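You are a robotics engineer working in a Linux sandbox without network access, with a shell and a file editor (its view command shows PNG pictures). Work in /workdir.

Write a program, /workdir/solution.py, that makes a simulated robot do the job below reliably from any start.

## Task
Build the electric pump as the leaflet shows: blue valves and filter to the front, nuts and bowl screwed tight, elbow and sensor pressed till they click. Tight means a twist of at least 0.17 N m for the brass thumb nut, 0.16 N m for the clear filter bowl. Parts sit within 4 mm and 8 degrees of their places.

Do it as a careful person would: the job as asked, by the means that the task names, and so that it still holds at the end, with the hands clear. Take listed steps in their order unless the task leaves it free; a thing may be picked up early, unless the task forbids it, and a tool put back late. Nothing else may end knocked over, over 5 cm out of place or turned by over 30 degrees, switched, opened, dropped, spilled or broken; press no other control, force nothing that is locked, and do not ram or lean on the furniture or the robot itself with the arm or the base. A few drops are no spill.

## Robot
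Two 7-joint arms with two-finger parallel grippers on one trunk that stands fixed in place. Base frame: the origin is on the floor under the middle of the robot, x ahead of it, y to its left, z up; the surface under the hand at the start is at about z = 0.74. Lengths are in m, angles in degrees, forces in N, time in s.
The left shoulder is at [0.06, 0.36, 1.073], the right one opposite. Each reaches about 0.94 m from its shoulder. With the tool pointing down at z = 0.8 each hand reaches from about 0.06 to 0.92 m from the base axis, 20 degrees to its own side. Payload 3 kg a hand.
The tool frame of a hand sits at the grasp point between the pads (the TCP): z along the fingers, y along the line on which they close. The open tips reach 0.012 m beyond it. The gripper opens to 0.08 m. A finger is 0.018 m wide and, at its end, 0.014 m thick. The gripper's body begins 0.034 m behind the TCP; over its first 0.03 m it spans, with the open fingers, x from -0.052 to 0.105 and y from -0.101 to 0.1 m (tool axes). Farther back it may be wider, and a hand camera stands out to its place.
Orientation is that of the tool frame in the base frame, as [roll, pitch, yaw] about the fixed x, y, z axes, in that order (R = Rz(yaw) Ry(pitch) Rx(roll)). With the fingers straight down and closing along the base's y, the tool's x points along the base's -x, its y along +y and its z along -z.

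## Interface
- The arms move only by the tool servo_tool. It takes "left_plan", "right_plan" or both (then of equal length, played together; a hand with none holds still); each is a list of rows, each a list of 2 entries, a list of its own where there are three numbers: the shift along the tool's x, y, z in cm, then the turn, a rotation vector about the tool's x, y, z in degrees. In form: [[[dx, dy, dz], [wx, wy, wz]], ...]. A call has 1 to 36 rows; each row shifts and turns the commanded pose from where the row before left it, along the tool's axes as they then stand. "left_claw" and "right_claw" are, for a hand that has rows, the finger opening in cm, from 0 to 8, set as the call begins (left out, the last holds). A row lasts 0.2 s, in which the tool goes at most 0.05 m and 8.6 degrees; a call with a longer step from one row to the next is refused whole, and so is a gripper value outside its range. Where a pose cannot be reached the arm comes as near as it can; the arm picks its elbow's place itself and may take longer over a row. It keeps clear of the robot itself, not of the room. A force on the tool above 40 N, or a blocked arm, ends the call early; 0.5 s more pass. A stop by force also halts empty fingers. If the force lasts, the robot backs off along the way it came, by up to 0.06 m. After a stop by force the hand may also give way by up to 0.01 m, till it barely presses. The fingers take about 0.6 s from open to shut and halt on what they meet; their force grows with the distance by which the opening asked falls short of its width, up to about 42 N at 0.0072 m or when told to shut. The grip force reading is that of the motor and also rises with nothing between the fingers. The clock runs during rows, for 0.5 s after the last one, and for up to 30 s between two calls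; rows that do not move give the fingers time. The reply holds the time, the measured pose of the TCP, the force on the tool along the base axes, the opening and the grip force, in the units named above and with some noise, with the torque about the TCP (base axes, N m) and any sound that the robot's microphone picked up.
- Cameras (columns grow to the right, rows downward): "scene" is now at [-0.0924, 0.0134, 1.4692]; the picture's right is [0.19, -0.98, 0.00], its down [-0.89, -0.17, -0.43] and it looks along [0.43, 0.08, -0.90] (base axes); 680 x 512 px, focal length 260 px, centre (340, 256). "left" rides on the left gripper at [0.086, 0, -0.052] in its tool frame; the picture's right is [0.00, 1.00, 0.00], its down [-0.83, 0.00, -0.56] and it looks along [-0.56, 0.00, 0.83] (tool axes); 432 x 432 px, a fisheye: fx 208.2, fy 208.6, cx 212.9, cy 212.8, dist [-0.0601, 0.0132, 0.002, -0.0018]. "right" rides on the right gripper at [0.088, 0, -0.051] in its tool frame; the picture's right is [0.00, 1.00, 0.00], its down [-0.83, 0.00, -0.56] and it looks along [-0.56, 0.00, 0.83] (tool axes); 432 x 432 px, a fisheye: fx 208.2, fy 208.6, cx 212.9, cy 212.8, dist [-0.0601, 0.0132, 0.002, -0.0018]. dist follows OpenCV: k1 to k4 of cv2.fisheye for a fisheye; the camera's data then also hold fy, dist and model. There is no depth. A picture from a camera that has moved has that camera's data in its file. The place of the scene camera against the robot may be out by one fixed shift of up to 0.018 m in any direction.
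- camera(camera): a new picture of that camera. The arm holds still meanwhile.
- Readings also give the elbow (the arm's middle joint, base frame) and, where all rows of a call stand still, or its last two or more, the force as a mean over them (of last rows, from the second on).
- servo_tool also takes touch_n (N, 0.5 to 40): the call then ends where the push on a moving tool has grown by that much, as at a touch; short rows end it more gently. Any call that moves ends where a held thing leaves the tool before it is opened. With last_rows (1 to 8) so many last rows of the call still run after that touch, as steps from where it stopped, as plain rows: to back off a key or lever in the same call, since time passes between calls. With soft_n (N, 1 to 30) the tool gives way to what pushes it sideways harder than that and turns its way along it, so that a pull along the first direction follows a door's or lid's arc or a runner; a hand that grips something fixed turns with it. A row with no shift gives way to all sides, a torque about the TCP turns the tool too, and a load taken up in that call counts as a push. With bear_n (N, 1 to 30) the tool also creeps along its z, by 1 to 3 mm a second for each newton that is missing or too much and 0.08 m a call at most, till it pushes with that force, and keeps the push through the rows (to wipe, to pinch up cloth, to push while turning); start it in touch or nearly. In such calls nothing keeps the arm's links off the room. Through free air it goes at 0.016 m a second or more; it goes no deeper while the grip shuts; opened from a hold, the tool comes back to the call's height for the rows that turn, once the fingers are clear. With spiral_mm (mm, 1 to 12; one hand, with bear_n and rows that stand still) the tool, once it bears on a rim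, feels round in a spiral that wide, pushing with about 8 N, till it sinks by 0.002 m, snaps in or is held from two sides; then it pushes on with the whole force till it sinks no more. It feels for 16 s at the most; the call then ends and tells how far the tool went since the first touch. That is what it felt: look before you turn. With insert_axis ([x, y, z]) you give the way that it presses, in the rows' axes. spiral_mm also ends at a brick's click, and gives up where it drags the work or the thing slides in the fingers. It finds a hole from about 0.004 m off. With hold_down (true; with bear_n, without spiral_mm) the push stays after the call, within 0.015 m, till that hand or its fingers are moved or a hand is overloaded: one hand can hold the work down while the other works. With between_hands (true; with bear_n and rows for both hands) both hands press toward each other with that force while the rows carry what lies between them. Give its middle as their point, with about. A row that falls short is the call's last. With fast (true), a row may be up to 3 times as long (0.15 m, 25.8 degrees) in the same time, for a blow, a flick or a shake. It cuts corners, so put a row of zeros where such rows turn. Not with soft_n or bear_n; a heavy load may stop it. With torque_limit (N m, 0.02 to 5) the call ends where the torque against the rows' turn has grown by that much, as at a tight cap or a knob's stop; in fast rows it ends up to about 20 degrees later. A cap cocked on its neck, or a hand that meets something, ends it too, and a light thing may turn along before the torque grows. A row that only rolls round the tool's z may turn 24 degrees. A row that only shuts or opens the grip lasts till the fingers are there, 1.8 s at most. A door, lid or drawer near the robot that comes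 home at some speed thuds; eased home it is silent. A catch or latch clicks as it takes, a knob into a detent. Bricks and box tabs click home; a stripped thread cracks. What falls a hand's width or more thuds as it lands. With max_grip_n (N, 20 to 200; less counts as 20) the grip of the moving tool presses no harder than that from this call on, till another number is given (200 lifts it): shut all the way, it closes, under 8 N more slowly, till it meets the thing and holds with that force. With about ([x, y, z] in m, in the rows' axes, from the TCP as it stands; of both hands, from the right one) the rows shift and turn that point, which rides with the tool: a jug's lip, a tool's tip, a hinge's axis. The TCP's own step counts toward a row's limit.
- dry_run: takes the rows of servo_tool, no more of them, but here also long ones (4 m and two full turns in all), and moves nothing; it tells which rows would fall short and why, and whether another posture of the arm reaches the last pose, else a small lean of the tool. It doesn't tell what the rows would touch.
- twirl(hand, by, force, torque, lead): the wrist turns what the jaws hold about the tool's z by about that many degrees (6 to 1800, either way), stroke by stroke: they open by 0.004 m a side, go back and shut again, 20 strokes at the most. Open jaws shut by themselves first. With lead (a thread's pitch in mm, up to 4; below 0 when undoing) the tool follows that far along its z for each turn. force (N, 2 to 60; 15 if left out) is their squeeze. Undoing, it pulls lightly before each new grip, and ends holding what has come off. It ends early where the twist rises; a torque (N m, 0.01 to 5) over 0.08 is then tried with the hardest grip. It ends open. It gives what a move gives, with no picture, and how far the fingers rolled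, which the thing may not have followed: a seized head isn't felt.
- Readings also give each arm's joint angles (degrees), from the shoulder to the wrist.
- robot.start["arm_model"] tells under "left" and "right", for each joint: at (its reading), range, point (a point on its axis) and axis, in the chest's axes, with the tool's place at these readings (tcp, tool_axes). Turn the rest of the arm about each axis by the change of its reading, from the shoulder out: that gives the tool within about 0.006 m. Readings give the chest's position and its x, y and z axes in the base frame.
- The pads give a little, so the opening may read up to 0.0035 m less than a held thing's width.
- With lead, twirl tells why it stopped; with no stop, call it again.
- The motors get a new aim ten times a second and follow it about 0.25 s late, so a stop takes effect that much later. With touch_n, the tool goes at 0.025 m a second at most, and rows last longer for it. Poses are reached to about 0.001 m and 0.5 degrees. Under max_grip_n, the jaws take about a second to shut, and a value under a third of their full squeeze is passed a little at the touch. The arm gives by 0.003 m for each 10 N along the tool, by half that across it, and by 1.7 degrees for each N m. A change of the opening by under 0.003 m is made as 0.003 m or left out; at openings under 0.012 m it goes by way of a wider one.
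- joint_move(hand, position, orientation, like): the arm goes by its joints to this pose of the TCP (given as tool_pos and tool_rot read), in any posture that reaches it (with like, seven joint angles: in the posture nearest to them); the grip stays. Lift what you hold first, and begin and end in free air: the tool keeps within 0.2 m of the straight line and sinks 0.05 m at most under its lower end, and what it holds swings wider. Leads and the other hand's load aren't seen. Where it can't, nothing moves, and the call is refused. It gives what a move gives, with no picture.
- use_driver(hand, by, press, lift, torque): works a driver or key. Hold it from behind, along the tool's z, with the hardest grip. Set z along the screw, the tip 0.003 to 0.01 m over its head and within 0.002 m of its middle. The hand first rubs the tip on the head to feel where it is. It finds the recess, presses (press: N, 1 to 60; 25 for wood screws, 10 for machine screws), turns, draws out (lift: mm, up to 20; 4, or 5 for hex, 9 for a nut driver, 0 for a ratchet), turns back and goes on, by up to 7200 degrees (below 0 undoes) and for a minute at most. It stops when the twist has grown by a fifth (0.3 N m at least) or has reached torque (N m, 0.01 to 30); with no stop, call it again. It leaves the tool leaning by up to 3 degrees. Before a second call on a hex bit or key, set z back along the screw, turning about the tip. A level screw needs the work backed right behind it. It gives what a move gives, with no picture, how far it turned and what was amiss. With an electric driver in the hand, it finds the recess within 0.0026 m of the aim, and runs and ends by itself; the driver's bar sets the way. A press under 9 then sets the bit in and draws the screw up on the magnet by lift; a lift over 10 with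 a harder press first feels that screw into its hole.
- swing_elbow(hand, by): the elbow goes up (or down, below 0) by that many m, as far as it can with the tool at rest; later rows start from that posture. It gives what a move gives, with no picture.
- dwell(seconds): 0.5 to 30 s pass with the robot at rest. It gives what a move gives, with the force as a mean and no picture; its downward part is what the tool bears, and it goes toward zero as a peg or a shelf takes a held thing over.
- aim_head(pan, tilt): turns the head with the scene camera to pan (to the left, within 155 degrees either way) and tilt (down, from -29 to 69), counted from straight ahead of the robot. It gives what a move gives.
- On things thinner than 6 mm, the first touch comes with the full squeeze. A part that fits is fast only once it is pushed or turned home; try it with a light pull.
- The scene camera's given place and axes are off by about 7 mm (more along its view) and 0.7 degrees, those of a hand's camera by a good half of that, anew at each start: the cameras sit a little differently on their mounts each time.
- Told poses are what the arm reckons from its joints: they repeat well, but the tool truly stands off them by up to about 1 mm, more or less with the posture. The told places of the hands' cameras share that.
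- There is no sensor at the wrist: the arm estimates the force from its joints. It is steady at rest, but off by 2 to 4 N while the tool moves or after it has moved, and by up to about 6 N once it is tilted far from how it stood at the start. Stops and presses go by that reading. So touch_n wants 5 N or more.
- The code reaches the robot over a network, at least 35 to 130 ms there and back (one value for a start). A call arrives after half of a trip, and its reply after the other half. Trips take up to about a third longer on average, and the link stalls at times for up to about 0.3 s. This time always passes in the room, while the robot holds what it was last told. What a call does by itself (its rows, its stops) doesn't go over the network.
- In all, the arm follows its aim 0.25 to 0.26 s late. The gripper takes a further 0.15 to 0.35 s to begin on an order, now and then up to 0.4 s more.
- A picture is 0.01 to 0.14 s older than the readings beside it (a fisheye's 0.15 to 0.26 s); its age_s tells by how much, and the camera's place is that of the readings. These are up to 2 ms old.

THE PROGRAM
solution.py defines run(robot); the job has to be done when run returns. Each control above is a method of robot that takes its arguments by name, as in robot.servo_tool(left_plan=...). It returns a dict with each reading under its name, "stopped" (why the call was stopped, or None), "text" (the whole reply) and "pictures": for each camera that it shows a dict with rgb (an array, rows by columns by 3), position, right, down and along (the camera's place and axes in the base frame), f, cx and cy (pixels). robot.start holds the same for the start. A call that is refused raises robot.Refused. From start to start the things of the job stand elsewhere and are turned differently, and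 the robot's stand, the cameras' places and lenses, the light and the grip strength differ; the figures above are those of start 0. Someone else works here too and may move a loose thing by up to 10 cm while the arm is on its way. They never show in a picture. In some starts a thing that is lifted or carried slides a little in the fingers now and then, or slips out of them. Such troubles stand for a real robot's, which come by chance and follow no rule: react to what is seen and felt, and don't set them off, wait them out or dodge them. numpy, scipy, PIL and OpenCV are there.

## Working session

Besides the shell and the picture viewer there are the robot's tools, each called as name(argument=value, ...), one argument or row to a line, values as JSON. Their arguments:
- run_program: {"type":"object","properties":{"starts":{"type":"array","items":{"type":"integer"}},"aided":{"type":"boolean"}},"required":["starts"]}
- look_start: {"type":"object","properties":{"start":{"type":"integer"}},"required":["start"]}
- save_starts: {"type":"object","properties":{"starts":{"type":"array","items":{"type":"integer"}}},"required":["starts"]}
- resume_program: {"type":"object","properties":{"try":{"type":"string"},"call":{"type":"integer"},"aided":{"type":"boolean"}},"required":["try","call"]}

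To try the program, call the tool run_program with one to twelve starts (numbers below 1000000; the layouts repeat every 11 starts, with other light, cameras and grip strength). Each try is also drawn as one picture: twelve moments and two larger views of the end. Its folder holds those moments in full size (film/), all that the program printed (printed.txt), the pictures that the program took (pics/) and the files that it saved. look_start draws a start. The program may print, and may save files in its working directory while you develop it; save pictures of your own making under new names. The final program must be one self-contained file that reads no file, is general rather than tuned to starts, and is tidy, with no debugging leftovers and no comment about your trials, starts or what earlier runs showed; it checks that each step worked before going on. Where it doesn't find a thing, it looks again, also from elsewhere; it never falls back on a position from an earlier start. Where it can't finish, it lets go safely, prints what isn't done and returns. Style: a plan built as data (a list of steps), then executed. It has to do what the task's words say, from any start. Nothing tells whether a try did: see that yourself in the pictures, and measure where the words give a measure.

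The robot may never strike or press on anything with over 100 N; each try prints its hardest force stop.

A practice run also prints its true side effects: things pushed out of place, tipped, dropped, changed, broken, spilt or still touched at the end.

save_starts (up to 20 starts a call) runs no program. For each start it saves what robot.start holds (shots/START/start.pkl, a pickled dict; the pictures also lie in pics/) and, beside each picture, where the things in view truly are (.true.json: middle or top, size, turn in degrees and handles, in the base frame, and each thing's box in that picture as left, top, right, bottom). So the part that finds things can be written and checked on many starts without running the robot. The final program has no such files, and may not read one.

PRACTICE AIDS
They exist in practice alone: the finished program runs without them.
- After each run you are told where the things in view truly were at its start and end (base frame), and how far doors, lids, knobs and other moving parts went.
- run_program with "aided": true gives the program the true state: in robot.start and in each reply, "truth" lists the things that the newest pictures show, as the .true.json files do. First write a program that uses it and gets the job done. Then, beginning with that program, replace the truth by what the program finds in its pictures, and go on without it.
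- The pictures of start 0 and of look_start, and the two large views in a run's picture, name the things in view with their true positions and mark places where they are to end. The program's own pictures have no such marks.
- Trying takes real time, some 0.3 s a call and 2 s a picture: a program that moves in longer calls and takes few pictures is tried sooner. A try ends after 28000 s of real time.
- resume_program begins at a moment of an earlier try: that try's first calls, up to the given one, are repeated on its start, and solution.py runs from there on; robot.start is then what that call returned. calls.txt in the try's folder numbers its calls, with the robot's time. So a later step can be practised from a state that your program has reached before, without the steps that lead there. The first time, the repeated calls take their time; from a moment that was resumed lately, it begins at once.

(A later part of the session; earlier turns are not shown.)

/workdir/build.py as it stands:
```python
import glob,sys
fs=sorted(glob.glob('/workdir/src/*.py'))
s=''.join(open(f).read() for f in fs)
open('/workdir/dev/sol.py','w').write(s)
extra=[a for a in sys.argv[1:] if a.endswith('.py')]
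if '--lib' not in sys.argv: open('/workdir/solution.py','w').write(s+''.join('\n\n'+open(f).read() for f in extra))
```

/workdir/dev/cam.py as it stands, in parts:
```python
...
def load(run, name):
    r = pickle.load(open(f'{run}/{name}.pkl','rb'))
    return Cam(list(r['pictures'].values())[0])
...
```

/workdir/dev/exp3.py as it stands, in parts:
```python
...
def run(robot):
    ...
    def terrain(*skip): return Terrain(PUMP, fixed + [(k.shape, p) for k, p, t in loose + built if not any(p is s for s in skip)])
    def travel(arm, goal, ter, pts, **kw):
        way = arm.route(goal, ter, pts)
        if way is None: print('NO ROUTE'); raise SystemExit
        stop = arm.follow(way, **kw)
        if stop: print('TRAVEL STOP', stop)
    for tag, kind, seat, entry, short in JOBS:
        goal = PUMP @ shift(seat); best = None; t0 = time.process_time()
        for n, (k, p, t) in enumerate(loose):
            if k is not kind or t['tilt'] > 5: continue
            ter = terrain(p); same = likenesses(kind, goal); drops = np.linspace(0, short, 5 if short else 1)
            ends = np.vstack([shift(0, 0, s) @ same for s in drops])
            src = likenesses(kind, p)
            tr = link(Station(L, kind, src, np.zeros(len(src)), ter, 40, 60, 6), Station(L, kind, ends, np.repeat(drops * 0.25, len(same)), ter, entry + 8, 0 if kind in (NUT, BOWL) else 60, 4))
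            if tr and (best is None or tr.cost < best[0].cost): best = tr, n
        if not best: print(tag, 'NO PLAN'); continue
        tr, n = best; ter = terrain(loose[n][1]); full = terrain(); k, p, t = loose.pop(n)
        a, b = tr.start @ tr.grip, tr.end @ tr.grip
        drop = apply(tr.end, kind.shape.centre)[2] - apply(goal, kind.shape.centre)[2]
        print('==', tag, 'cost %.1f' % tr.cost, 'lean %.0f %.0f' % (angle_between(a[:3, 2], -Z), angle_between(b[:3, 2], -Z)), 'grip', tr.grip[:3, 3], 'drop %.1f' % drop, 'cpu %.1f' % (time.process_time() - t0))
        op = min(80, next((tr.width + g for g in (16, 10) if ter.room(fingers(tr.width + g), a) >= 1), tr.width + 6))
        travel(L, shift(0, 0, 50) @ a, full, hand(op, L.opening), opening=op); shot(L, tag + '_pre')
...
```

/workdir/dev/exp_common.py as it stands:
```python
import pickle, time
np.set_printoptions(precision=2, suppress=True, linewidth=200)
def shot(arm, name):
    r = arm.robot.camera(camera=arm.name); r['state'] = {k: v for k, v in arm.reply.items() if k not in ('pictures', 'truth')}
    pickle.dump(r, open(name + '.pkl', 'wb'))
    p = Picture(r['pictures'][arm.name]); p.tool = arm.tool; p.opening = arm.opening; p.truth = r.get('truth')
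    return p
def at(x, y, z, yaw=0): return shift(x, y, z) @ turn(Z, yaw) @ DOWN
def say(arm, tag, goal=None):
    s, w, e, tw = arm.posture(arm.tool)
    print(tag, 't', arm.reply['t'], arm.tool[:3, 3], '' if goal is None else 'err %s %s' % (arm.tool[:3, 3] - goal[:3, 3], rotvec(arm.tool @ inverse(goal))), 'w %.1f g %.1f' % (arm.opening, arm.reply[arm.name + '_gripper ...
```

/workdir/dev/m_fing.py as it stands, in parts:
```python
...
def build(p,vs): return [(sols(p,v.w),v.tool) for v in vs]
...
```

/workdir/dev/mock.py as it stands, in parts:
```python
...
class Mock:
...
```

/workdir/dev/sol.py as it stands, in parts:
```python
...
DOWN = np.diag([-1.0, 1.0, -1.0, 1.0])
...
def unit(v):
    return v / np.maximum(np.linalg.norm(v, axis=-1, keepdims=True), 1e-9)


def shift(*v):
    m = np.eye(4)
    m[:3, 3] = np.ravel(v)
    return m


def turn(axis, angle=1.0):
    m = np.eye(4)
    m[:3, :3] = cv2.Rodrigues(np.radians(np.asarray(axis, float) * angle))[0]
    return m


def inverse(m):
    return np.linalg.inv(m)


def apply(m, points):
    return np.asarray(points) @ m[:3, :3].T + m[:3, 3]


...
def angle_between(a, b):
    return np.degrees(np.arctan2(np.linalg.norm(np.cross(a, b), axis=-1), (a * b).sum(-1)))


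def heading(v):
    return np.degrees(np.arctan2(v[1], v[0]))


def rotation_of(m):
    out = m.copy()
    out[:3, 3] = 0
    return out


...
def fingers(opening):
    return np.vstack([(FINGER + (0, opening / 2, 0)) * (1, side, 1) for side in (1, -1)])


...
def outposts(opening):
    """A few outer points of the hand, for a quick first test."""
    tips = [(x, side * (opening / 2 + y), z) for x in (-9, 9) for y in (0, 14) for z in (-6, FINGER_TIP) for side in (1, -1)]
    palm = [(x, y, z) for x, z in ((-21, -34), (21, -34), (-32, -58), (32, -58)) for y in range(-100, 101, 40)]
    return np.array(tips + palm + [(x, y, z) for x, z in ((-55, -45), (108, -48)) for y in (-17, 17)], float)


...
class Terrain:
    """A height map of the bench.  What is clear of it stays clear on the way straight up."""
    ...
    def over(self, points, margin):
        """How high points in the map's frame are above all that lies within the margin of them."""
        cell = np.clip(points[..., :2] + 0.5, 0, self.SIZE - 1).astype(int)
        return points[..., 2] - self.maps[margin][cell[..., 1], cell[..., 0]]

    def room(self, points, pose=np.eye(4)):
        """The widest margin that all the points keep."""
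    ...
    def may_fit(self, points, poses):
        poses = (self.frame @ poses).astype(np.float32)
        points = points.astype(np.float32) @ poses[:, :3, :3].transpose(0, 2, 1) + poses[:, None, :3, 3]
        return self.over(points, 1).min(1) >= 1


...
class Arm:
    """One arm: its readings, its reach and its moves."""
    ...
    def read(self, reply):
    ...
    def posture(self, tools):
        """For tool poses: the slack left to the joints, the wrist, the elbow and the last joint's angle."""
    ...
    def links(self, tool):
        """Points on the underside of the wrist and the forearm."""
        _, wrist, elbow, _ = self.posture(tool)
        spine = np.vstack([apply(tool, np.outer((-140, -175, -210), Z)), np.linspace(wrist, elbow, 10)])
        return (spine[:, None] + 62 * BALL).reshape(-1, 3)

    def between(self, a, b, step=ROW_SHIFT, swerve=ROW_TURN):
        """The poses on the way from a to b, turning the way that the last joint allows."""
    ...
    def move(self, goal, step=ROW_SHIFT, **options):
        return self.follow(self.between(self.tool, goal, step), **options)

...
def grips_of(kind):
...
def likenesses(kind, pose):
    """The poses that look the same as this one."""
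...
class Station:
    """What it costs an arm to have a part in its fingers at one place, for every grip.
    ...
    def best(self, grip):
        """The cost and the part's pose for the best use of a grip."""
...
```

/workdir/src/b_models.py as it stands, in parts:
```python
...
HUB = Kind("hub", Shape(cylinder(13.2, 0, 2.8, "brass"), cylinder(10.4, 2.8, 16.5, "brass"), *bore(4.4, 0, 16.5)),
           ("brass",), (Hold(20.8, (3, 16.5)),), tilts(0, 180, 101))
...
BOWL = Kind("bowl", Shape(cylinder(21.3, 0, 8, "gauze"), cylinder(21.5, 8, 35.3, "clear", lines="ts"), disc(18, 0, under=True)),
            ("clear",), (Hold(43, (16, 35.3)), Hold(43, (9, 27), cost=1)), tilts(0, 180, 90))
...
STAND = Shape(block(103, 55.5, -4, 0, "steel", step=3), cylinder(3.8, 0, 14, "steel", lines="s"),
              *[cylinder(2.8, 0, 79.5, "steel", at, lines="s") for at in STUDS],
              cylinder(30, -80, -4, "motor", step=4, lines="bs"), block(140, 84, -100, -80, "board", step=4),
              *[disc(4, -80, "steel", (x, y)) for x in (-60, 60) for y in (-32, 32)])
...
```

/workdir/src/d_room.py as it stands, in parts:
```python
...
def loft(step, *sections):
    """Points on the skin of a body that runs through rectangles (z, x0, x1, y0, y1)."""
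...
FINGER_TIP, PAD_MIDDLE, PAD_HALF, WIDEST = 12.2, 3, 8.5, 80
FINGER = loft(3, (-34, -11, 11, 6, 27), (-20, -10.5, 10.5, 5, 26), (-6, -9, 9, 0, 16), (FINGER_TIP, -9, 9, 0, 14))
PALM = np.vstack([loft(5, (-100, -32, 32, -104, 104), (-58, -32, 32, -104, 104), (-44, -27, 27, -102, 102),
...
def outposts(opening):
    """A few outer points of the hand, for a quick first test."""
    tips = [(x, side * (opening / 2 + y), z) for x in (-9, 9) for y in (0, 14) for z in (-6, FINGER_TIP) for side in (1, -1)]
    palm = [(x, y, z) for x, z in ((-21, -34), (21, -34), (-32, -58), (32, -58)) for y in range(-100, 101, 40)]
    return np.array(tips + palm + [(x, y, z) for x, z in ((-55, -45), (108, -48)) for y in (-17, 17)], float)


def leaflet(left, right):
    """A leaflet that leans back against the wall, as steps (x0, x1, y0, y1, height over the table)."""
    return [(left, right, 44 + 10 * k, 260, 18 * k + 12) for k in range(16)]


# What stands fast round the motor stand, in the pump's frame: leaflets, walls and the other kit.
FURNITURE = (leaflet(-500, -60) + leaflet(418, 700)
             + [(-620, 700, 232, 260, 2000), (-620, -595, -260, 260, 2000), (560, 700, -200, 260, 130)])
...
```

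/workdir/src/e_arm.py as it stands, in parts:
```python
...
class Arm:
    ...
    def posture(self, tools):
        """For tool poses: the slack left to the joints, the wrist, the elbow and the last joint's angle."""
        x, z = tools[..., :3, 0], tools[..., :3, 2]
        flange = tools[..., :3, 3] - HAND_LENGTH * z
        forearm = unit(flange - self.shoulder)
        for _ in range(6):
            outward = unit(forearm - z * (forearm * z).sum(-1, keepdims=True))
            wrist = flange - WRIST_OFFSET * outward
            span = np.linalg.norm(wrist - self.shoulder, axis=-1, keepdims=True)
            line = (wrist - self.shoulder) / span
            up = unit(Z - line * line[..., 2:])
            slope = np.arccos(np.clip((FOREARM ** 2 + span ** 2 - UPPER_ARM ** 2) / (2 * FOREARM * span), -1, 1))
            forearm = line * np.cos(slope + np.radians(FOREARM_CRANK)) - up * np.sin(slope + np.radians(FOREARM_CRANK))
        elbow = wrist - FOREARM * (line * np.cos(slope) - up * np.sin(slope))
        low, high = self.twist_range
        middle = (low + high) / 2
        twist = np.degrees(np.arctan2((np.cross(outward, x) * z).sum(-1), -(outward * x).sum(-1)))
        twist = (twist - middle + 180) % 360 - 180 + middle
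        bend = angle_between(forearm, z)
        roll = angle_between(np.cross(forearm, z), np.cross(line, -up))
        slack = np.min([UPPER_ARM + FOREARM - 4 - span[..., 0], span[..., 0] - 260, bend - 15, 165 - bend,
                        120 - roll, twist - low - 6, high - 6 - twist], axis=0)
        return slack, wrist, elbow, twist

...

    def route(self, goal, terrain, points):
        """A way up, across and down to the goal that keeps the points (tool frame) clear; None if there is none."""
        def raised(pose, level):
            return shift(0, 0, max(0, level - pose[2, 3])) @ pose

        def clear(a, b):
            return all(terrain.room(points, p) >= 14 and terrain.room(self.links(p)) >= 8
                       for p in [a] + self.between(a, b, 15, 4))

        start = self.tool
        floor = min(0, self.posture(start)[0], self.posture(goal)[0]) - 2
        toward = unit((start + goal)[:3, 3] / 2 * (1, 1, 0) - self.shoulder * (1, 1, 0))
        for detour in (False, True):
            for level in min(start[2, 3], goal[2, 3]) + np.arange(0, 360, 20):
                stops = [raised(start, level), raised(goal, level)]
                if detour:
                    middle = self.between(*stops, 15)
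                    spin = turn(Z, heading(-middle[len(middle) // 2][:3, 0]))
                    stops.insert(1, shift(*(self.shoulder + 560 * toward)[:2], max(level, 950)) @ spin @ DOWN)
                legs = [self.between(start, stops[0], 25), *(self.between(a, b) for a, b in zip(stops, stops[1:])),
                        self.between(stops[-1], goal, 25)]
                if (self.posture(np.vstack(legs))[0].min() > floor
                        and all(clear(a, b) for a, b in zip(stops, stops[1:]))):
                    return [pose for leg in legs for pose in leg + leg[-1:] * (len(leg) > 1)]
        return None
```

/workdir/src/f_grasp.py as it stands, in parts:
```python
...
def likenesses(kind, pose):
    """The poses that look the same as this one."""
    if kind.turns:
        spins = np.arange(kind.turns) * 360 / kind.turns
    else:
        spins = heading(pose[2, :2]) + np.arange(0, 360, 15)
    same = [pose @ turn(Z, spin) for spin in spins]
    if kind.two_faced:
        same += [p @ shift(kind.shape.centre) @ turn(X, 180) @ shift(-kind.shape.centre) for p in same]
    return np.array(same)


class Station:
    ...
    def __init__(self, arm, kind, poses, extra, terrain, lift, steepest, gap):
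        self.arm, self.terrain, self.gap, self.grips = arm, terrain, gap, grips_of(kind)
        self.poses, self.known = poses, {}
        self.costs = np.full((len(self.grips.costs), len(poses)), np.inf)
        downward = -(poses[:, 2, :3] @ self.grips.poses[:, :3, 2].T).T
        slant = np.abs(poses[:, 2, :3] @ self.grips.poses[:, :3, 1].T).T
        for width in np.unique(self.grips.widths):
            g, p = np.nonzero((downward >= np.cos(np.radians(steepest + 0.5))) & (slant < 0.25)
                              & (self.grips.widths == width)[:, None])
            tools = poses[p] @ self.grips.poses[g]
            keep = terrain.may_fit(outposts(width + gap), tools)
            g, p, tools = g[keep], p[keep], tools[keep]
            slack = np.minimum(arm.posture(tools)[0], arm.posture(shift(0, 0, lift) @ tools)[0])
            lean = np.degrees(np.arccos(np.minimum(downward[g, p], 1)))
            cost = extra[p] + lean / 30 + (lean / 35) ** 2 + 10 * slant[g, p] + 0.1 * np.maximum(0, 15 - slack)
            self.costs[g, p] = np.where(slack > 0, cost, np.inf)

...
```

```bash
cd /workdir; cat > dev/exp4.py <<'EOF'
def run(robot):
    L, R = Arm(robot, 'left'), Arm(robot, 'right')
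    d = round(1000 * next(t for t in robot.start['truth'] if 'diaph' in t['name'])['centre'][0])
    stud = np.array([{601: 494.1, 609: 494.1, 759: 644.1}[d], {759: 159.2}.get(d, 160) - 42, 920.5])
    sets = {601: [(90, x, y, s) for x, y, s in ((-18,0,30),(-24,0,30),(-28,0,30),(-33,0,36),(-42,0,38),(-52,0,38),(-57,0,40),(-60,0,50),(-42,17,40),(-42,21,40),(-42,25,40),(-42,-21,40),(-36,24,40))],
            609: [(-90, x, y, s) for x, y, s in ((18,0,30),(21,0,30),(24,0,30),(27,0,32),(30,0,34),(33,0,38),(36,0,45),(42,0,45),(55,0,45),(68,0,40),(80,0,38),(100,0,38),(33,26,40),(30,40,36))],
            759: [(0, 0, -y, s) for y, s in ((17,-12),(19,-8),(21,-4),(23,0),(25,4),(27,8),(29,10),(31,14))] + [(90, x, y, s) for x, y, s in ((-12.5,12,-10),(-14,18,0),(-26,30,30),(-30,30,32),(-33,30,36),(-35,30,40))]}[d]
    R.move(at(300, -480, 1150)); L.move(at(*stud[:2], 1000, sets[0][0]), opening=0)
    for yaw, x, y, s in sets:
        o = at(0, 0, 0, yaw); top = shift(stud - apply(o, (x, y, 0))) @ o
        L.move(shift(0, 0, 25) @ shift(*L.tool[:2, 3] - top[:2, 3], 0) @ shift(top[:3, 3]) @ rotation_of(L.tool)); L.move(shift(0, 0, 25) @ top); L.move(shift(0, 0, -s) @ top, 12)
        st = L.move(shift(0, 0, -min(s + 40, 72)) @ top, 1.8, touch_n=5)
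        print((x, y), apply(inverse(L.tool), stud), L.force, 'free' if not st else '40' if 'limit' in st else '')
    L.move(shift(0, 0, 100) @ L.tool)
EOF
python3 build.py dev/exp_common.py dev/exp4.py; python3 dev/mock.py 7 | head -3
```

```text
(-18, 0) [-18.   0. -70.] [0. 0. 0.] free
(-24, 0) [-24.   0. -70.] [0. 0. 0.] free
(-28, 0) [-28.   0. -70.] [0. 0. 0.] free
```

run_program(
  starts=[7,0,4],
  aided=true,
)

```text
start 7: the program ran to its end; ended at 100 s after 55 calls; force stops 0; side effects: none; picture: runs/010_start7/film.png
truly, at the start (base frame, m): brass drive hub middle [0.5, 0.29, 0.748], turned 127.0 degrees; steel bearing middle [0.368, 0.223, 0.745], turned -115.0 degrees; grey drive housing middle [0.347, 0.33, 0.75], turned -104.0 degrees; black diaphragm middle [0.601, -0.022, 0.758], turned -83.0 degrees; orange piston middle [0.592, 0.168, 0.747], turned 127.0 degrees; orange piston middle [0.453, -0.025, 0.755], turned 152.0 degrees; cream valve plate middle [0.465, 0.394, 0.749], turned -107.0 degrees; blue inlet valve middle [0.368, -0.009, 0.758], turned -83.0 degrees; blue inlet valve middle [0.381, -0.118, 0.758], turned -83.0 degrees; red outlet valve middle [0.374, -0.063, 0.758], turned -83.0 degrees; red outlet valve middle [0.385, -0.155, 0.757], turned 114.0 degrees; black pump head middle [0.419, 0.575, 0.756], turned -6.0 degrees; gauze filter middle [0.587, -0.119, 0.766], turned -83.0 degrees; brass thumb nut middle [0.452, -0.125, 0.755], turned 137.0 degrees; brass thumb nut middle [0.508, -0.129, 0.755], turned -83.0 degrees; clear filter bowl middle [0.62, -0.181, 0.766], turned -83.0 degrees
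truly, at the end (base frame, m): brass drive hub middle [0.5, 0.29, 0.748], turned 127.0 degrees; steel bearing middle [0.368, 0.223, 0.745], turned -115.0 degrees; grey drive housing middle [0.347, 0.33, 0.75], turned -104.0 degrees; black diaphragm middle [0.601, -0.022, 0.758], turned -83.0 degrees; orange piston middle [0.592, 0.168, 0.747], turned 127.0 degrees; orange piston middle [0.453, -0.025, 0.755], turned 152.0 degrees; cream valve plate middle [0.465, 0.394, 0.749], turned -107.0 degrees; blue inlet valve middle [0.368, -0.009, 0.758], turned -83.0 degrees; blue inlet valve middle [0.381, -0.118, 0.758], turned -83.0 degrees; red outlet valve middle [0.374, -0.063, 0.758], turned -83.0 degrees; red outlet valve middle [0.385, -0.155, 0.757], turned 114.0 degrees; black pump head middle [0.419, 0.575, 0.756], turned -6.0 degrees; gauze filter middle [0.587, -0.119, 0.766], turned -83.0 degrees; brass thumb nut middle [0.452, -0.125, 0.755], turned 137.0 degrees; brass thumb nut middle [0.508, -0.129, 0.755], turned -83.0 degrees; clear filter bowl middle [0.62, -0.181, 0.766], turned -83.0 degrees
(-18, 0) [-19.63  -0.07 -37.43] [ 0.  -1.1  0.9] 
(-24, 0) [-25.32  -0.16 -69.06] [ 0.4 -0.3  1.1] free
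(-28, 0) [-28.52  -0.36 -44.55] [-2.   0.   4.7] 
(-33, 0) [-33.8   -0.72 -44.6 ] [-1.8 -1.5  2.8] 
(-42, 0) [-42.1   0.1 -44.5] [-0.2 -1.4  2.8] 
(-52, 0) [-51.95   0.39 -44.42] [-1.4 -1.4  1.2] 
(-57, 0) [-57.52   0.43 -71.8 ] [-0.8 -0.2  2.2] free
(-60, 0) [-59.43   0.23 -71.7 ] [-0.2 -0.3  2.7] free
(-42, 17) [-42.39  16.37 -44.42] [-0.1 -0.4  0.7] 
(-42, 21) [-42.54  21.5  -72.04] [-0.8 -1.   1. ] free
(-42, 25) [-42.33  25.2  -72.83] [0.8 0.2 2. ] free
(-42, -21) [-41.76 -20.93 -72.42] [-0.8 -0.2  3.1] free
(-36, 24) [-36.12  24.33 -72.13] [ 1.4 -0.6  3.7] free

start 0: the program ran to its end; ended at 114 s after 59 calls; force stops 0; side effects: none; picture: runs/010_start0/film.png
truly, at the start (base frame, m): brass drive hub middle [0.642, 0.124, 0.748], turned -164.0 degrees; steel bearing middle [0.321, 0.017, 0.745], turned 134.0 degrees; grey drive housing middle [0.379, 0.153, 0.75], turned 95.0 degrees; black diaphragm middle [0.609, -0.03, 0.758], turned -90.0 degrees; orange piston middle [0.699, -0.171, 0.747], turned -136.0 degrees; orange piston middle [0.546, -0.106, 0.755], turned -2.0 degrees; cream valve plate middle [0.403, 0.329, 0.749], turned 86.0 degrees; blue inlet valve middle [0.387, 0.033, 0.755], turned -26.0 degrees; blue inlet valve middle [0.379, -0.1, 0.758], turned -90.0 degrees; red outlet valve middle [0.379, -0.045, 0.758], turned -90.0 degrees; red outlet valve middle [0.379, -0.155, 0.758], turned -90.0 degrees; black pump head middle [0.43, 0.482, 0.756], turned 70.0 degrees; gauze filter middle [0.584, -0.125, 0.766], turned -90.0 degrees; brass thumb nut middle [0.439, -0.125, 0.755], turned -90.0 degrees; brass thumb nut middle [0.504, -0.125, 0.755], turned -90.0 degrees; clear filter bowl middle [0.557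, -0.181, 0.766], turned -16.0 degrees
truly, at the end (base frame, m): brass drive hub middle [0.642, 0.124, 0.748], turned -164.0 degrees; steel bearing middle [0.321, 0.017, 0.745], turned 134.0 degrees; grey drive housing middle [0.379, 0.153, 0.75], turned 95.0 degrees; black diaphragm middle [0.609, -0.03, 0.758], turned -90.0 degrees; orange piston middle [0.699, -0.171, 0.747], turned -136.0 degrees; orange piston middle [0.546, -0.106, 0.755], turned -2.0 degrees; cream valve plate middle [0.403, 0.329, 0.749], turned 86.0 degrees; blue inlet valve middle [0.387, 0.033, 0.755], turned -26.0 degrees; blue inlet valve middle [0.379, -0.1, 0.758], turned -90.0 degrees; red outlet valve middle [0.379, -0.045, 0.758], turned -90.0 degrees; red outlet valve middle [0.379, -0.155, 0.758], turned -90.0 degrees; black pump head middle [0.43, 0.482, 0.756], turned 70.0 degrees; gauze filter middle [0.584, -0.125, 0.766], turned -90.0 degrees; brass thumb nut middle [0.439, -0.125, 0.755], turned -90.0 degrees; brass thumb nut middle [0.504, -0.125, 0.755], turned -90.0 degrees; clear filter bowl middle [0.557, -0.181, 0.766], turned -16.0 degrees
(18, 0) [ 18.1    0.69 -35.9 ] [-0.9  1.5  1.1] 
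(21, 0) [ 21.21  -0.73 -60.93] [1.  1.5 0.5] 
(24, 0) [ 25.45  -0.32 -67.17] [ 1.2 -0.1  1.6] 
(27, 0) [ 27.53   0.61 -72.95] [-0.3  2.1  1.7] free
(30, 0) [ 29.82  -0.5  -71.45] [-0.4  0.3  2.4] free
(33, 0) [ 33.73  -0.72 -71.64] [-0.7  2.4  1.7] free
(36, 0) [ 35.82  -0.01 -72.29] [ 0.1  0.7 -0.5] free
(42, 0) [ 41.39   0.58 -72.89] [-0.7  0.7  1.1] free
(55, 0) [ 55.25  -0.27 -71.81] [-0.1  0.7  0.9] free
(68, 0) [ 66.87  -0.95 -72.08] [-0.6  1.  -0.4] 
(80, 0) [ 80.    -0.3  -57.42] [-0.8  0.2  1.1] 
(100, 0) [ 99.69  -1.37 -52.33] [-0.4  0.7  1.2] 
(33, 26) [ 32.    25.77 -72.55] [0.1 1.1 2.2] free
(30, 40) [ 29.97  41.13 -71.78] [-1.1  2.1  0.4] free

start 4: the program ran to its end; ended at 105 s after 59 calls; force stops 0; side effects: none; picture: runs/010_start4/film.png
truly, at the start (base frame, m): brass drive hub middle [0.845, -0.149, 0.748], turned 114.0 degrees; steel bearing middle [0.551, 0.152, 0.745], turned -22.0 degrees; grey drive housing middle [0.592, 0.45, 0.75], turned 138.0 degrees; black diaphragm middle [0.759, -0.03, 0.758], turned -90.0 degrees; orange piston middle [0.607, -0.045, 0.755], turned -34.0 degrees; orange piston middle [0.482, 0.085, 0.747], turned 170.0 degrees; cream valve plate middle [0.619, 0.29, 0.749], turned -74.0 degrees; blue inlet valve middle [0.545, 0.015, 0.757], turned 24.0 degrees; blue inlet valve middle [0.529, -0.1, 0.758], turned -90.0 degrees; red outlet valve middle [0.529, -0.045, 0.758], turned -90.0 degrees; red outlet valve middle [0.529, -0.155, 0.758], turned -90.0 degrees; black pump head middle [0.61, 0.602, 0.756], turned 12.0 degrees; gauze filter middle [0.734, -0.125, 0.766], turned -90.0 degrees; brass thumb nut middle [0.589, -0.125, 0.755], turned -90.0 degrees; brass thumb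 nut middle [0.654, -0.125, 0.755], turned -90.0 degrees; clear filter bowl middle [0.759, -0.19, 0.766], turned -90.0 degrees
truly, at the end (base frame, m): brass drive hub middle [0.845, -0.149, 0.748], turned 114.0 degrees; steel bearing middle [0.551, 0.152, 0.745], turned -22.0 degrees; grey drive housing middle [0.592, 0.45, 0.75], turned 138.0 degrees; black diaphragm middle [0.759, -0.03, 0.758], turned -90.0 degrees; orange piston middle [0.607, -0.045, 0.755], turned -34.0 degrees; orange piston middle [0.482, 0.085, 0.747], turned 170.0 degrees; cream valve plate middle [0.619, 0.29, 0.749], turned -74.0 degrees; blue inlet valve middle [0.545, 0.015, 0.757], turned 24.0 degrees; blue inlet valve middle [0.529, -0.1, 0.758], turned -90.0 degrees; red outlet valve middle [0.529, -0.045, 0.758], turned -90.0 degrees; red outlet valve middle [0.529, -0.155, 0.758], turned -90.0 degrees; black pump head middle [0.61, 0.602, 0.756], turned 12.0 degrees; gauze filter middle [0.734, -0.125, 0.766], turned -90.0 degrees; brass thumb nut middle [0.589, -0.125, 0.755], turned -90.0 degrees; brass thumb nut middle [0.654, -0.125, 0.755], turned -90.0 degrees; clear filter bowl middle [0.759, -0.19, 0.766], turned -90.0 degrees
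(0, -17) [  0.25 -16.8   -5.6 ] [0.4 1.  1.3] 
(0, -19) [  0.   -19.28  -8.93] [1.4 1.2 1.2] 
(0, -21) [  0.37 -22.17 -13.68] [0.7 0.7 1.3] 
(0, -23) [  0.49 -24.24 -17.38] [0.1 0.8 1.1] 
(0, -25) [  0.09 -25.97 -20.31] [0.8 1.  0.5] 
(0, -27) [  0.26 -27.54 -34.05] [-0.7  0.2  1.7] 
(0, -29) [ -0.26 -29.04 -34.15] [0.5 0.4 1.2] 
(0, -31) [ -0.4  -31.12 -33.69] [-0.1 -0.1  1.5] 
(-12.5, 12) [-12.63  11.92 -28.92] [ 0.2 -0.3  2. ] free
(-14, 18) [-14.85  18.06 -33.91] [0.7 0.3 1.8] 
(-26, 30) [-26.57  30.82 -70.91] [1.  0.8 1.1] free
(-30, 30) [-30.27  30.38 -73.39] [-0.6  0.9  0.7] free
(-33, 30) [-32.43  29.07 -71.99] [1.1 0.9 1.2] free
(-35, 30) [-35.2   30.57 -70.94] [1.  0.7 2. ] free
```

```bash
cd /workdir; python3 - <<'EOF'
s=open('/workdir/src/d_room.py').read()
a=s.index('FINGER = loft'); b=s.index('BALL =')
s=s[:a]+'''FINGER = loft(3, (-34, -10.5, 10.5, 6, 25), (-21, -10, 10, 4, 24.5), (-5, -9, 9, 0, 14.3), (FINGER_TIP, -9, 9, 0, 14))
PALM = np.vstack([loft(5, (-100, -32, 32, -104, 104), (-80, -32, 32, -104, 104), (-72, -25, 25, -104, 104),
                       (-61, -19, 19, -102, 102), (-38, -18, 18, -101, 101), (-34, -16, 16, -100, 100)),
                  loft(5, (-88, -53, -22, -17.5, 17.5), (-44.5, -53, -22, -17.5, 17.5)),
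                  loft(5, (-105, 32, 110, -18, 18), (-78, 32, 110, -18, 18), (-71, 66, 108, -18, 18),
                       (-57, 78, 107, -18, 18), (-50, 88, 106, -18, 18))])
'''+s[b:]
s=s.replace('((-21, -34), (21, -34), (-32, -58), (32, -58))','((-16, -34), (16, -34), (-19, -61), (19, -61))').replace('((-55, -45), (108, -48))','((-53, -44.5), (-42, -44.5), (106, -50))')
open('/workdir/src/d_room.py','w').write(s)
EOF
python3 build.py dev/exp_common.py dev/exp3.py;  python3 dev/mock.py 7 2>&1 | grep -v -e truth -e '^ ' | head -40
```

```text
hub NO PLAN
== bea cost 13.0 lean 40 40 grip [ 1.93  0.   17.1 ] drop 0.0 cpu 3.3
NO ROUTE
```

```bash
cd /workdir/dev; cat > t_p.py <<'EOF'
from util import *
from mock import Mock
np.set_printoptions(precision=2,suppress=True,linewidth=200)
L=Arm(Mock(7),'left'); PUMP=shift(494,160,841)@turn(Z,-90); ter=Terrain(PUMP,[(STAND,PUMP)])
src=likenesses(HUB,shift(500,290,740)); s=Station(L,HUB,src,np.zeros(len(src)),ter,40,60,6); e=likenesses(HUB,PUMP); t=Station(L,HUB,e,np.zeros(len(e)),ter,23,60,4)
g=grips_of(HUB)
for i in range(0,len(g.costs)):
    if np.isfinite(s.costs[i].min()) and abs(g.poses[i][0,3])<2: print(i,g.poses[i][:3,3],round(angle_between(g.poses[i][:3,2],-Z)),round(g.costs[i],1),s.costs[i].min(),s.best(i)[0],t.costs[i].min(),t.best(i)[0])
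print(np.isfinite(s.costs).sum(), np.isfinite(t.costs).sum())
for yaw in range(0,180,15):
    T=shift(500,290,760)@turn(Z,yaw)@DOWN; print(yaw,ter.room(PALM,T),ter.room(fingers(27),T),ter.room(L.links(T)),L.posture(T)[0],ter.may_fit(outposts(27),T[None]))
EOF
python3 t_p.py | tail -40
```

```text
16 [ 0.52  0.   17.  ] 10 0.3 1.0306877603659996 inf 0.41496598639455845 inf
87 [ 0.52  0.   19.15] 10 1.2 1.005998673399908 inf 0.41496598639455845 inf
89 [ 1.5  0.  18.8] 30 0.8 2.3240259748058767 inf 1.73469387755102 inf
113 [-1.5  0.  18.8] 30 1.3 2.3359432183893984 inf 1.73469387755102 inf
207 [ 0.52  0.   21.3 ] 10 1.9 0.9811193353064216 inf 0.41496598639455845 inf
209 [ 1.5   0.   20.95] 30 1.5 2.323720987503415 inf 1.73469387755102 inf
235 [-1.5   0.   20.95] 30 1.9 2.3356876967354805 inf 1.73469387755102 inf
327 [ 0.52  0.   23.45] 10 2.8 0.9560518528868274 inf 0.41496598639455845 inf
329 [ 1.5  0.  23.1] 30 2.4 2.3232242465569874 inf 1.73469387755102 inf
351 [-1.5  0.  23.1] 30 2.8 2.33524205655495 inf 1.73469387755102 inf
31 2584
0 0 5 14 -4.036459732621751 [False]
15 0 5 14 -4.036459732621751 [False]
30 0 5 14 -4.036459732621751 [ True]
45 0 5 14 -4.036459732621751 [False]
60 0 5 14 -4.036459732621751 [False]
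75 0 5 14 -4.036459732621751 [False]
90 0 5 14 -4.036459732621751 [False]
105 0 5 14 -4.036459732621735 [False]
120 0 5 14 -16.064881658180866 [False]
135 0 5 14 -12.935118341819134 [False]
150 0 5 14 -4.036459732621751 [False]
165 0 5 14 -4.036459732621751 [False]
```

```bash
cd /workdir/dev; cat > t_p.py <<'EOF'
from util import *
from mock import Mock
np.set_printoptions(precision=2,suppress=True,linewidth=200)
L=Arm(Mock(7),'left'); PUMP=shift(494,160,841)@turn(Z,-90); ter=Terrain(PUMP,[(STAND,PUMP)])
for yaw in range(0,180,15):
    T=shift(494,160,858)@turn(Z,yaw)@DOWN; print(yaw,ter.room(PALM,T),ter.room(fingers(27),T),ter.room(L.links(T)),L.posture(T)[0],ter.may_fit(outposts(27),T[None]))
p=apply(ter.frame@T,PALM); print(PALM.min(0),PALM.max(0)); T=shift(494,160,858)@turn(Z,45)@DOWN; p=apply(ter.frame@T,PALM); print(PALM[ter.over(p,1)<1])
EOF
python3 t_p.py | tail -40
```

```text
0 0 0 14 12.395441746919712 [ True]
15 0 0 14 12.395441746919712 [ True]
30 0 3 14 12.395441746919712 [ True]
45 3 3 14 12.395441746919712 [ True]
60 0 3 14 12.395441746919712 [ True]
75 0 3 14 12.395441746919712 [ True]
90 0 3 14 -1.7634188465091256 [ True]
105 0 3 14 -16.763418846509126 [ True]
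120 0 3 14 -12.236581153490874 [ True]
135 3 3 14 2.7634188465091256 [ True]
150 0 3 14 12.395441746919712 [ True]
165 0 0 14 12.395441746919712 [ True]
[ -53. -104. -105.] [110. 104. -34.]
[]
```

```bash
cd /workdir; python3 - <<'EOF'
def sub(f,a,b):
    s=open(f).read(); assert a in s,(f,a); open(f,'w').write(s.replace(a,b))
sub('src/d_room.py','''def leaflet(left, right):''','''def leaflet(left, right, foot):''')
sub('src/d_room.py','(left, right, 44 + 10 * k, 260, 18 * k + 12) for k in range(16)','(left, right, foot + 5 * k, 260, 8.7 * (k + 1)) for k in range(32)')
sub('src/d_room.py','leaflet(-500, -60) + leaflet(418, 700)','leaflet(-498, -61, 52) + leaflet(418, 700, 44)')
sub('src/f_grasp.py','np.arange(0, 360, 15)','np.arange(0, 360, 10)')
sub('src/e_arm.py','bend - 15','bend - 10')
EOF
python3 build.py dev/exp_common.py dev/exp3.py;  python3 dev/mock.py 7 2>&1 | grep -v -e truth -e '^ ' | head -40;  python3 dev/mock.py 4 2>&1 | grep -v -e truth -e '^ ' | head -40
```

```text
== hub cost 13.7 lean 40 40 grip [ 4.93  0.   22.8 ] drop 0.0 cpu 3.6
== bea cost 9.9 lean 10 10 grip [-5.48  0.   17.75] drop 0.0 cpu 7.2
== hou cost 13.9 lean 30 30 grip [-18.5   0.   26.3] drop 12.0 cpu 2.6
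NO ROUTE
hub NO PLAN
== bea cost 5.2 lean 0 0 grip [ 0.    0.   15.71] drop 0.0 cpu 2.9
== hou cost 7.6 lean 10 10 grip [-0.52  0.   21.11] drop 12.0 cpu 5.4
== dia cost 5.6 lean 10 10 grip [-0.52  0.   11.75] drop 4.0 cpu 1.6
NO ROUTE
```

```bash
cd /workdir; sed -i "s/if way is None: print('NO ROUTE'); raise SystemExit/if way is None: print('NO ROUTE'); pickle.dump((arm.name, arm.tool, goal, ter.maps, ter.frame, pts), open('noroute.pkl', 'wb')); raise SystemExit/" dev/exp3.py; python3 build.py dev/exp_common.py dev/exp3.py; python3 dev/mock.py 4 >/dev/null; cd dev; cat > t_r.py <<'EOF'
from util import *
from mock import Mock
np.set_printoptions(precision=1,suppress=True,linewidth=200)
name,tool,goal,maps,frame,pts=pickle.load(open('/tmp/mock/noroute.pkl','rb'))
L=Arm(Mock(7),name); ter=Terrain.__new__(Terrain); ter.maps=maps; ter.frame=frame
print(tool,goal,L.posture(tool),L.posture(goal))
for lev in (900,1000,1050):
    a=shift(0,0,max(0,lev-tool[2,3]))@tool; b=shift(0,0,max(0,lev-goal[2,3]))@goal
    w=np.array(L.between(a,b,30)); print(lev,L.posture(w)[0],L.posture(w)[3],[ter.room(pts,p) for p in w],[ter.room(L.links(p)) for p in w])
EOF
python3 t_r.py
```

```text
[[  0.    1.   -0.  644.1]
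 [  1.   -0.   -0.2 159.7]
 [ -0.2  -0.   -1.  939.1]
 [  0.    0.    0.    1. ]] [[ -0.    1.    0.  759. ]
 [  1.    0.   -0.2 -29.5]
 [ -0.2   0.   -1.  817.4]
 [  0.    0.    0.    1. ]] (np.float64(34.72261158493761), array([ 556.9,  207.1, 1141. ]), array([ 235.2,  306.2, 1343.4]), np.float64(-82.41240769182093)) (np.float64(17.015105328743402), array([ 677.4,   38.8, 1015.5]), array([ 344.8,  211.9, 1132.7]), np.float64(-68.09509446434436))
900 [35.5 36.6 38.  39.7 41.8 44.4 42.1 19.1] [-80.4 -78.4 -76.5 -74.6 -72.7 -70.9 -69.  -67. ] [8, 0, 8, 14, 14, 14, 14, 8] [14, 14, 14, 14, 14, 14, 14, 14]
1000 [43.2 44.7 46.4 48.4 50.9 53.9 31.5  8.7] [-78.5 -76.5 -74.6 -72.7 -70.9 -69.  -67.2 -65.1] [14, 14, 14, 14, 14, 14, 14, 8] [14, 14, 14, 14, 14, 14, 14, 14]
1050 [49.5 50.8 52.4 54.4 56.9 42.9 20.8 -1.7] [-77.2 -75.2 -73.4 -71.6 -69.8 -68.  -66.1 -63.7] [14, 14, 14, 14, 14, 14, 14, 8] [14, 14, 14, 14, 14, 14, 14, 14]
```

```bash
cd /workdir; cat > dev/ed.py <<'EOF'
def sub(f,a,b,n=1):
    f='/workdir/'+f; s=open(f).read(); assert s.count(a)>=1,(f,a); assert n is None or s.count(a)==n,(f,a,s.count(a)); open(f,'w').write(s.replace(a,b))
def cut(f,a,b,new):
    "replace from marker a up to (not including) marker b; b=None: to the end"
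    f='/workdir/'+f; s=open(f).read(); i=s.index(a); j=len(s) if b is None else s.index(b,i+1); open(f,'w').write(s[:i]+new+s[j:])
EOF
cd dev; python3 - <<'EOF'
from ed import *
sub('src/e_arm.py','''        def clear(a, b):
            return all(terrain.room(points, p) >= 14 and terrain.room(self.links(p)) >= 8
                       for p in [a] + self.between(a, b, 15, 4))
''','''        def clear(poses):
            return all(terrain.room(points, p) >= margin and terrain.room(self.links(p)) >= 8 for p in poses)
''')
sub('src/e_arm.py','for detour in (False, True):','for margin, detour in itertools.product((14, 8, 5, 2), (False, True)):')
sub('src/e_arm.py','''                if detour:''','''                if not clear(stops):
                    continue
                if detour:''')
sub('src/e_arm.py','all(clear(a, b) for a, b in zip(stops, stops[1:]))','all(clear(self.between(a, b, margin + 2, margin / 3)) for a, b in zip(stops, stops[1:]))')
EOF
cd ..; python3 build.py dev/exp_common.py dev/exp3.py;  python3 dev/mock.py 7 2>&1 | grep -v -e truth -e '^ ' | head -40 &  python3 dev/mock.py 6 2>&1 | grep -v -e truth -e '^ ' | head -40; wait
```

```text
== hub cost 13.7 lean 40 40 grip [ 4.93  0.   22.8 ] drop 0.0 cpu 3.0
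== bea cost 9.9 lean 10 10 grip [-5.48  0.   17.75] drop 0.0 cpu 6.4
== hou cost 13.9 lean 30 30 grip [-18.5   0.   26.3] drop 12.0 cpu 3.0
NO ROUTE
== hub cost 4.3 lean 0 0 grip [ 0.    0.   17.05] drop 0.0 cpu 4.0
bea NO PLAN
== hou cost 7.4 lean 10 10 grip [ 0.52 -0.   21.11] drop 12.0 cpu 5.5
== dia cost 5.2 lean 10 10 grip [ 0.52 -0.   11.75] drop 4.0 cpu 2.7
== pi0 cost 5.6 lean 0 0 grip [ 0.   0.  19.4] drop 0.0 cpu 1.3
== pi1 cost 7.5 lean 20 20 grip [-1.03  0.   21.42] drop 0.0 cpu 0.3
pla NO PLAN
== va0 cost 2.9 lean 0 0 grip [ 0.    0.   21.58] drop 0.0 cpu 1.0
== va1 cost 3.1 lean 0 0 grip [ 0.    0.   21.58] drop 0.0 cpu 0.4
== va2 cost 3.4 lean 0 0 grip [ 0.    0.   21.58] drop 0.0 cpu 0.9
va3 NO PLAN
== hea cost 2.1 lean 0 0 grip [36.    0.   18.46] drop 0.0 cpu 3.0
== nu0 cost 2.2 lean 0 0 grip [ 0.   0.  17.2] drop 0.0 cpu 1.0
== nu1 cost 2.2 lean 0 0 grip [ 0.   0.  17.2] drop 0.0 cpu 0.4
== fil cost 3.2 lean 10 10 grip [-0.52  0.   37.19] drop 0.0 cpu 1.9
bow NO PLAN
elb NO PLAN
sen NO PLAN
```

```bash
cd /workdir; python3 dev/mock.py 7 >/dev/null; cd dev; python3 t_r.py; grep -h -A0 "" /dev/null; python3 -c "
import json
for s in range(11):
    print(s,[(t['name'][-5:],t['yaw']) for t in json.load(open(f'../shots/{s}/pics/000_scene.true.json'))['things'] if t['name'][-4:] in ('late','head','sing','ragm')])"
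```

```text
[[ -0.6   0.8  -0.1 490.6]
 [  0.8   0.6   0.1 164.2]
 [  0.2  -0.   -1.  924.6]
 [  0.    0.    0.    1. ]] [[  0.2   1.   -0.1 342.5]
 [  0.8  -0.2  -0.5 312. ]
 [ -0.5   0.   -0.9 816.4]
 [  0.    0.    0.    1. ]] (np.float64(39.6959024891235), array([ 437.9,  179. , 1142.7]), array([ 156.7,  313.8, 1381.6]), np.float64(-20.552838714244672)) (np.float64(-1.1143654770645526), array([ 316.1,  353.5, 1035.9]), array([ 143.6,  358. , 1388.8]), np.float64(-156.1029009911473))
900 [ 36.8  34.3  32.2  30.6  29.5  29.   29.2  20.9   8.6  -2.2 -11.6 -19.5] [ -28.8  -37.6  -46.9  -56.6  -66.7  -77.1  -87.6  -98.1 -108.5 -118.7 -128.6 -138.3] [0, 0, 3, 14, 14, 14, 14, 14, 14, 14, 14, 14] [14, 14, 14, 14, 14, 14, 14, 14, 14, 14, 14, 14]
1000 [48.6 46.9 45.6 44.7 44.4 44.6 45.3 44.8 32.6 21.8 12.4  4.7] [ -29.2  -37.3  -45.6  -54.2  -62.9  -71.9  -80.9  -90.   -99.1 -108.2 -117.3 -126.3] [14, 14, 14, 14, 14, 14, 14, 14, 14, 14, 14, 14] [14, 14, 14, 14, 14, 14, 14, 14, 14, 14, 14, 14]
1050 [56.2 54.6 53.5 52.9 52.7 53.  53.8 55.2 57.  46.6 37.6 30.2] [ -29.5  -37.1  -45.   -53.1  -61.5  -69.9  -78.5  -87.2  -96.  -104.8 -113.7 -122.6] [14, 14, 14, 14, 14, 14, 14, 14, 14, 14, 14, 14] [14, 14, 14, 14, 14, 14, 14, 14, 14, 14, 14, 14]
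0 [('using', 95.0), ('hragm', -90.0), ('plate', 86.0), (' head', 70.0)]
1 [('using', 33.0), ('hragm', -90.0), ('plate', -99.0), (' head', 151.0)]
2 [('using', -107.0), ('hragm', -87.0), ('plate', 20.0), (' head', 57.0)]
3 [('using', -158.0), ('hragm', -90.0), ('plate', 154.0), (' head', -16.0)]
4 [('using', 138.0), ('hragm', -90.0), ('plate', -74.0), (' head', 12.0)]
5 [('using', -69.0), ('hragm', -88.0), ('plate', 136.0), (' head', 47.0)]
6 [('using', -107.0), ('hragm', -90.0), ('plate', -89.0), (' head', 15.0)]
7 [('using', -104.0), ('hragm', -83.0), ('plate', -107.0), (' head', -6.0)]
8 [('using', -28.0), ('hragm', -90.0), ('plate', -124.0), (' head', -166.0)]
9 [('using', 42.0), ('hragm', -90.0), ('plate', 172.0), (' head', 86.0)]
10 [('using', -74.0), ('hragm', -91.0), ('plate', 81.0), (' head', -168.0)]
```

```bash
cd /workdir/dev; python3 - <<'EOF'
from ed import *
cut('src/e_arm.py','    def route(self',None,'''    def route(self, goal, terrain, points):
        """A way up, across and down to the goal that keeps the points (tool frame) clear; None if there is none."""
        def clear(poses, margin):
            return all(terrain.room(points, p) >= margin and terrain.room(self.links(p)) >= 8 for p in poses)

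        def column(pose):
            poses = np.array([shift(0, 0, lift) @ pose for lift in range(0, 300, 15)])
            return poses[np.minimum.accumulate(self.posture(poses)[0]) > floor]

        start = self.tool
        floor = min(0, self.posture(start)[0], self.posture(goal)[0]) - 2
        toward = unit(((start + goal)[:3, 3] / 2 - self.shoulder) * (1, 1, 0))
        for margin in (14, 8, 5, 2):
            ends = [[p for p in column(pose) if clear([p], margin)] for pose in (start, goal)]
            if not all(ends):
                continue
            for detour, level in itertools.product((False, True), np.arange(780, 1150, 25)):
                stops = [min(poses, key=lambda p: abs(p[2, 3] - level)) for poses in ends]
                if detour:
                    middle = self.between(*stops, 15)
                    spin = turn(Z, heading(-middle[len(middle) // 2][:3, 0]))
                    stops.insert(1, shift(*(self.shoulder + 540 * toward)[:2], level) @ spin @ DOWN)
                pairs = list(zip(stops, stops[1:]))
                legs = [self.between(start, stops[0], 25), *(self.between(a, b) for a, b in pairs),
                        self.between(stops[-1], goal, 25)]
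                if (self.posture(np.vstack(legs))[0].min() > floor and clear(np.vstack(legs[1:-1]), margin)
                        and all(clear(self.between(a, b, margin + 2, margin / 3), margin) for a, b in pairs)):
                    return [pose for leg in legs for pose in leg + leg[-1:] * (len(leg) > 1)]
        return None
''')
sub('src/f_grasp.py','''slack = np.minimum(arm.posture(tools)[0], arm.posture(shift(0, 0, lift) @ tools)[0])''','''slack = np.min([arm.posture(shift(0, 0, up) @ tools)[0] for up in (0, lift / 2, lift)], axis=0)''')
sub('dev/exp3.py','ter, 40, 60, 6)','ter, 80, 60, 6)')
sub('dev/exp3.py','ter, entry + 8, 0','ter, 90 - seat[2] + 15 * (kind is BOWL) + 20, 0')
EOF
cd ..; python3 build.py dev/exp_common.py dev/exp3.py;  python3 dev/mock.py 7 2>&1 | grep -v -e truth -e '^ ' > /tmp/a &  python3 dev/mock.py 10 2>&1 | grep -v -e truth -e '^ ' | head -40; wait; cat /tmp/a
```

```text
== hub cost 3.1 lean 0 0 grip [ 0.    0.   17.05] drop 0.0 cpu 1.9
== bea cost 4.7 lean 0 0 grip [ 0.    0.   15.71] drop 0.0 cpu 4.0
== hou cost 10.9 lean 20 20 grip [-8.97  0.   20.98] drop 4.0 cpu 2.6
dia NO PLAN
== pi0 cost 5.5 lean 0 0 grip [ 0.   0.  19.4] drop 0.0 cpu 1.2
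pi1 NO PLAN
pla NO PLAN
== va0 cost 2.9 lean 0 0 grip [ 0.    0.   21.58] drop 0.0 cpu 1.2
== va1 cost 3.7 lean 0 0 grip [ 0.    0.   21.58] drop 0.0 cpu 0.5
== va2 cost 3.4 lean 0 0 grip [ 0.    0.   21.58] drop 0.0 cpu 1.3
== va3 cost 5.5 lean 0 0 grip [ 0.    0.   21.58] drop 0.0 cpu 1.4
== hea cost 3.8 lean 20 20 grip [34.97  0.   21.06] drop 0.0 cpu 2.8
== nu0 cost 2.2 lean 0 0 grip [ 0.   0.  17.2] drop 0.0 cpu 1.1
== nu1 cost 2.2 lean 0 0 grip [ 0.   0.  17.2] drop 0.0 cpu 0.4
== fil cost 1.9 lean 0 0 grip [ 0.    0.   34.46] drop 0.0 cpu 2.0
== bow cost 4.6 lean 0 0 grip [-6.    0.   34.11] drop 0.0 cpu 1.2
elb NO PLAN
sen NO PLAN
== hub cost 13.7 lean 40 40 grip [ 4.93  0.   22.8 ] drop 0.0 cpu 3.4
== bea cost 9.9 lean 10 10 grip [-5.48  0.   17.75] drop 0.0 cpu 6.9
hou NO PLAN
== dia cost 3.9 lean 10 10 grip [ 0.52 -0.   11.75] drop 2.0 cpu 1.6
== pi0 cost 5.0 lean 0 0 grip [ 0.   0.  19.4] drop 0.0 cpu 0.9
pi1 NO PLAN
== pla cost 6.4 lean 10 10 grip [ 9.48  0.   22.17] drop 0.0 cpu 1.3
== va0 cost 3.4 lean 0 0 grip [ 0.    0.   21.58] drop 0.0 cpu 1.2
== va1 cost 4.3 lean 0 0 grip [ 0.    0.   21.58] drop 0.0 cpu 0.6
== va2 cost 3.8 lean 0 0 grip [ 0.    0.   21.58] drop 0.0 cpu 0.9
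== va3 cost 5.5 lean 0 0 grip [ 0.    0.   21.58] drop 0.0 cpu 1.0
== hea cost 2.9 lean 10 10 grip [36.52  0.   18.41] drop 0.0 cpu 2.3
== nu0 cost 2.2 lean 0 0 grip [ 0.   0.  17.2] drop 0.0 cpu 1.1
== nu1 cost 2.2 lean 0 0 grip [ 0.   0.  17.2] drop 0.0 cpu 0.4
== fil cost 1.9 lean 0 0 grip [ 0.    0.   34.46] drop 0.0 cpu 2.0
== bow cost 3.1 lean 0 0 grip [ 0.    0.   36.84] drop 0.0 cpu 1.6
elb NO PLAN
sen NO PLAN
```

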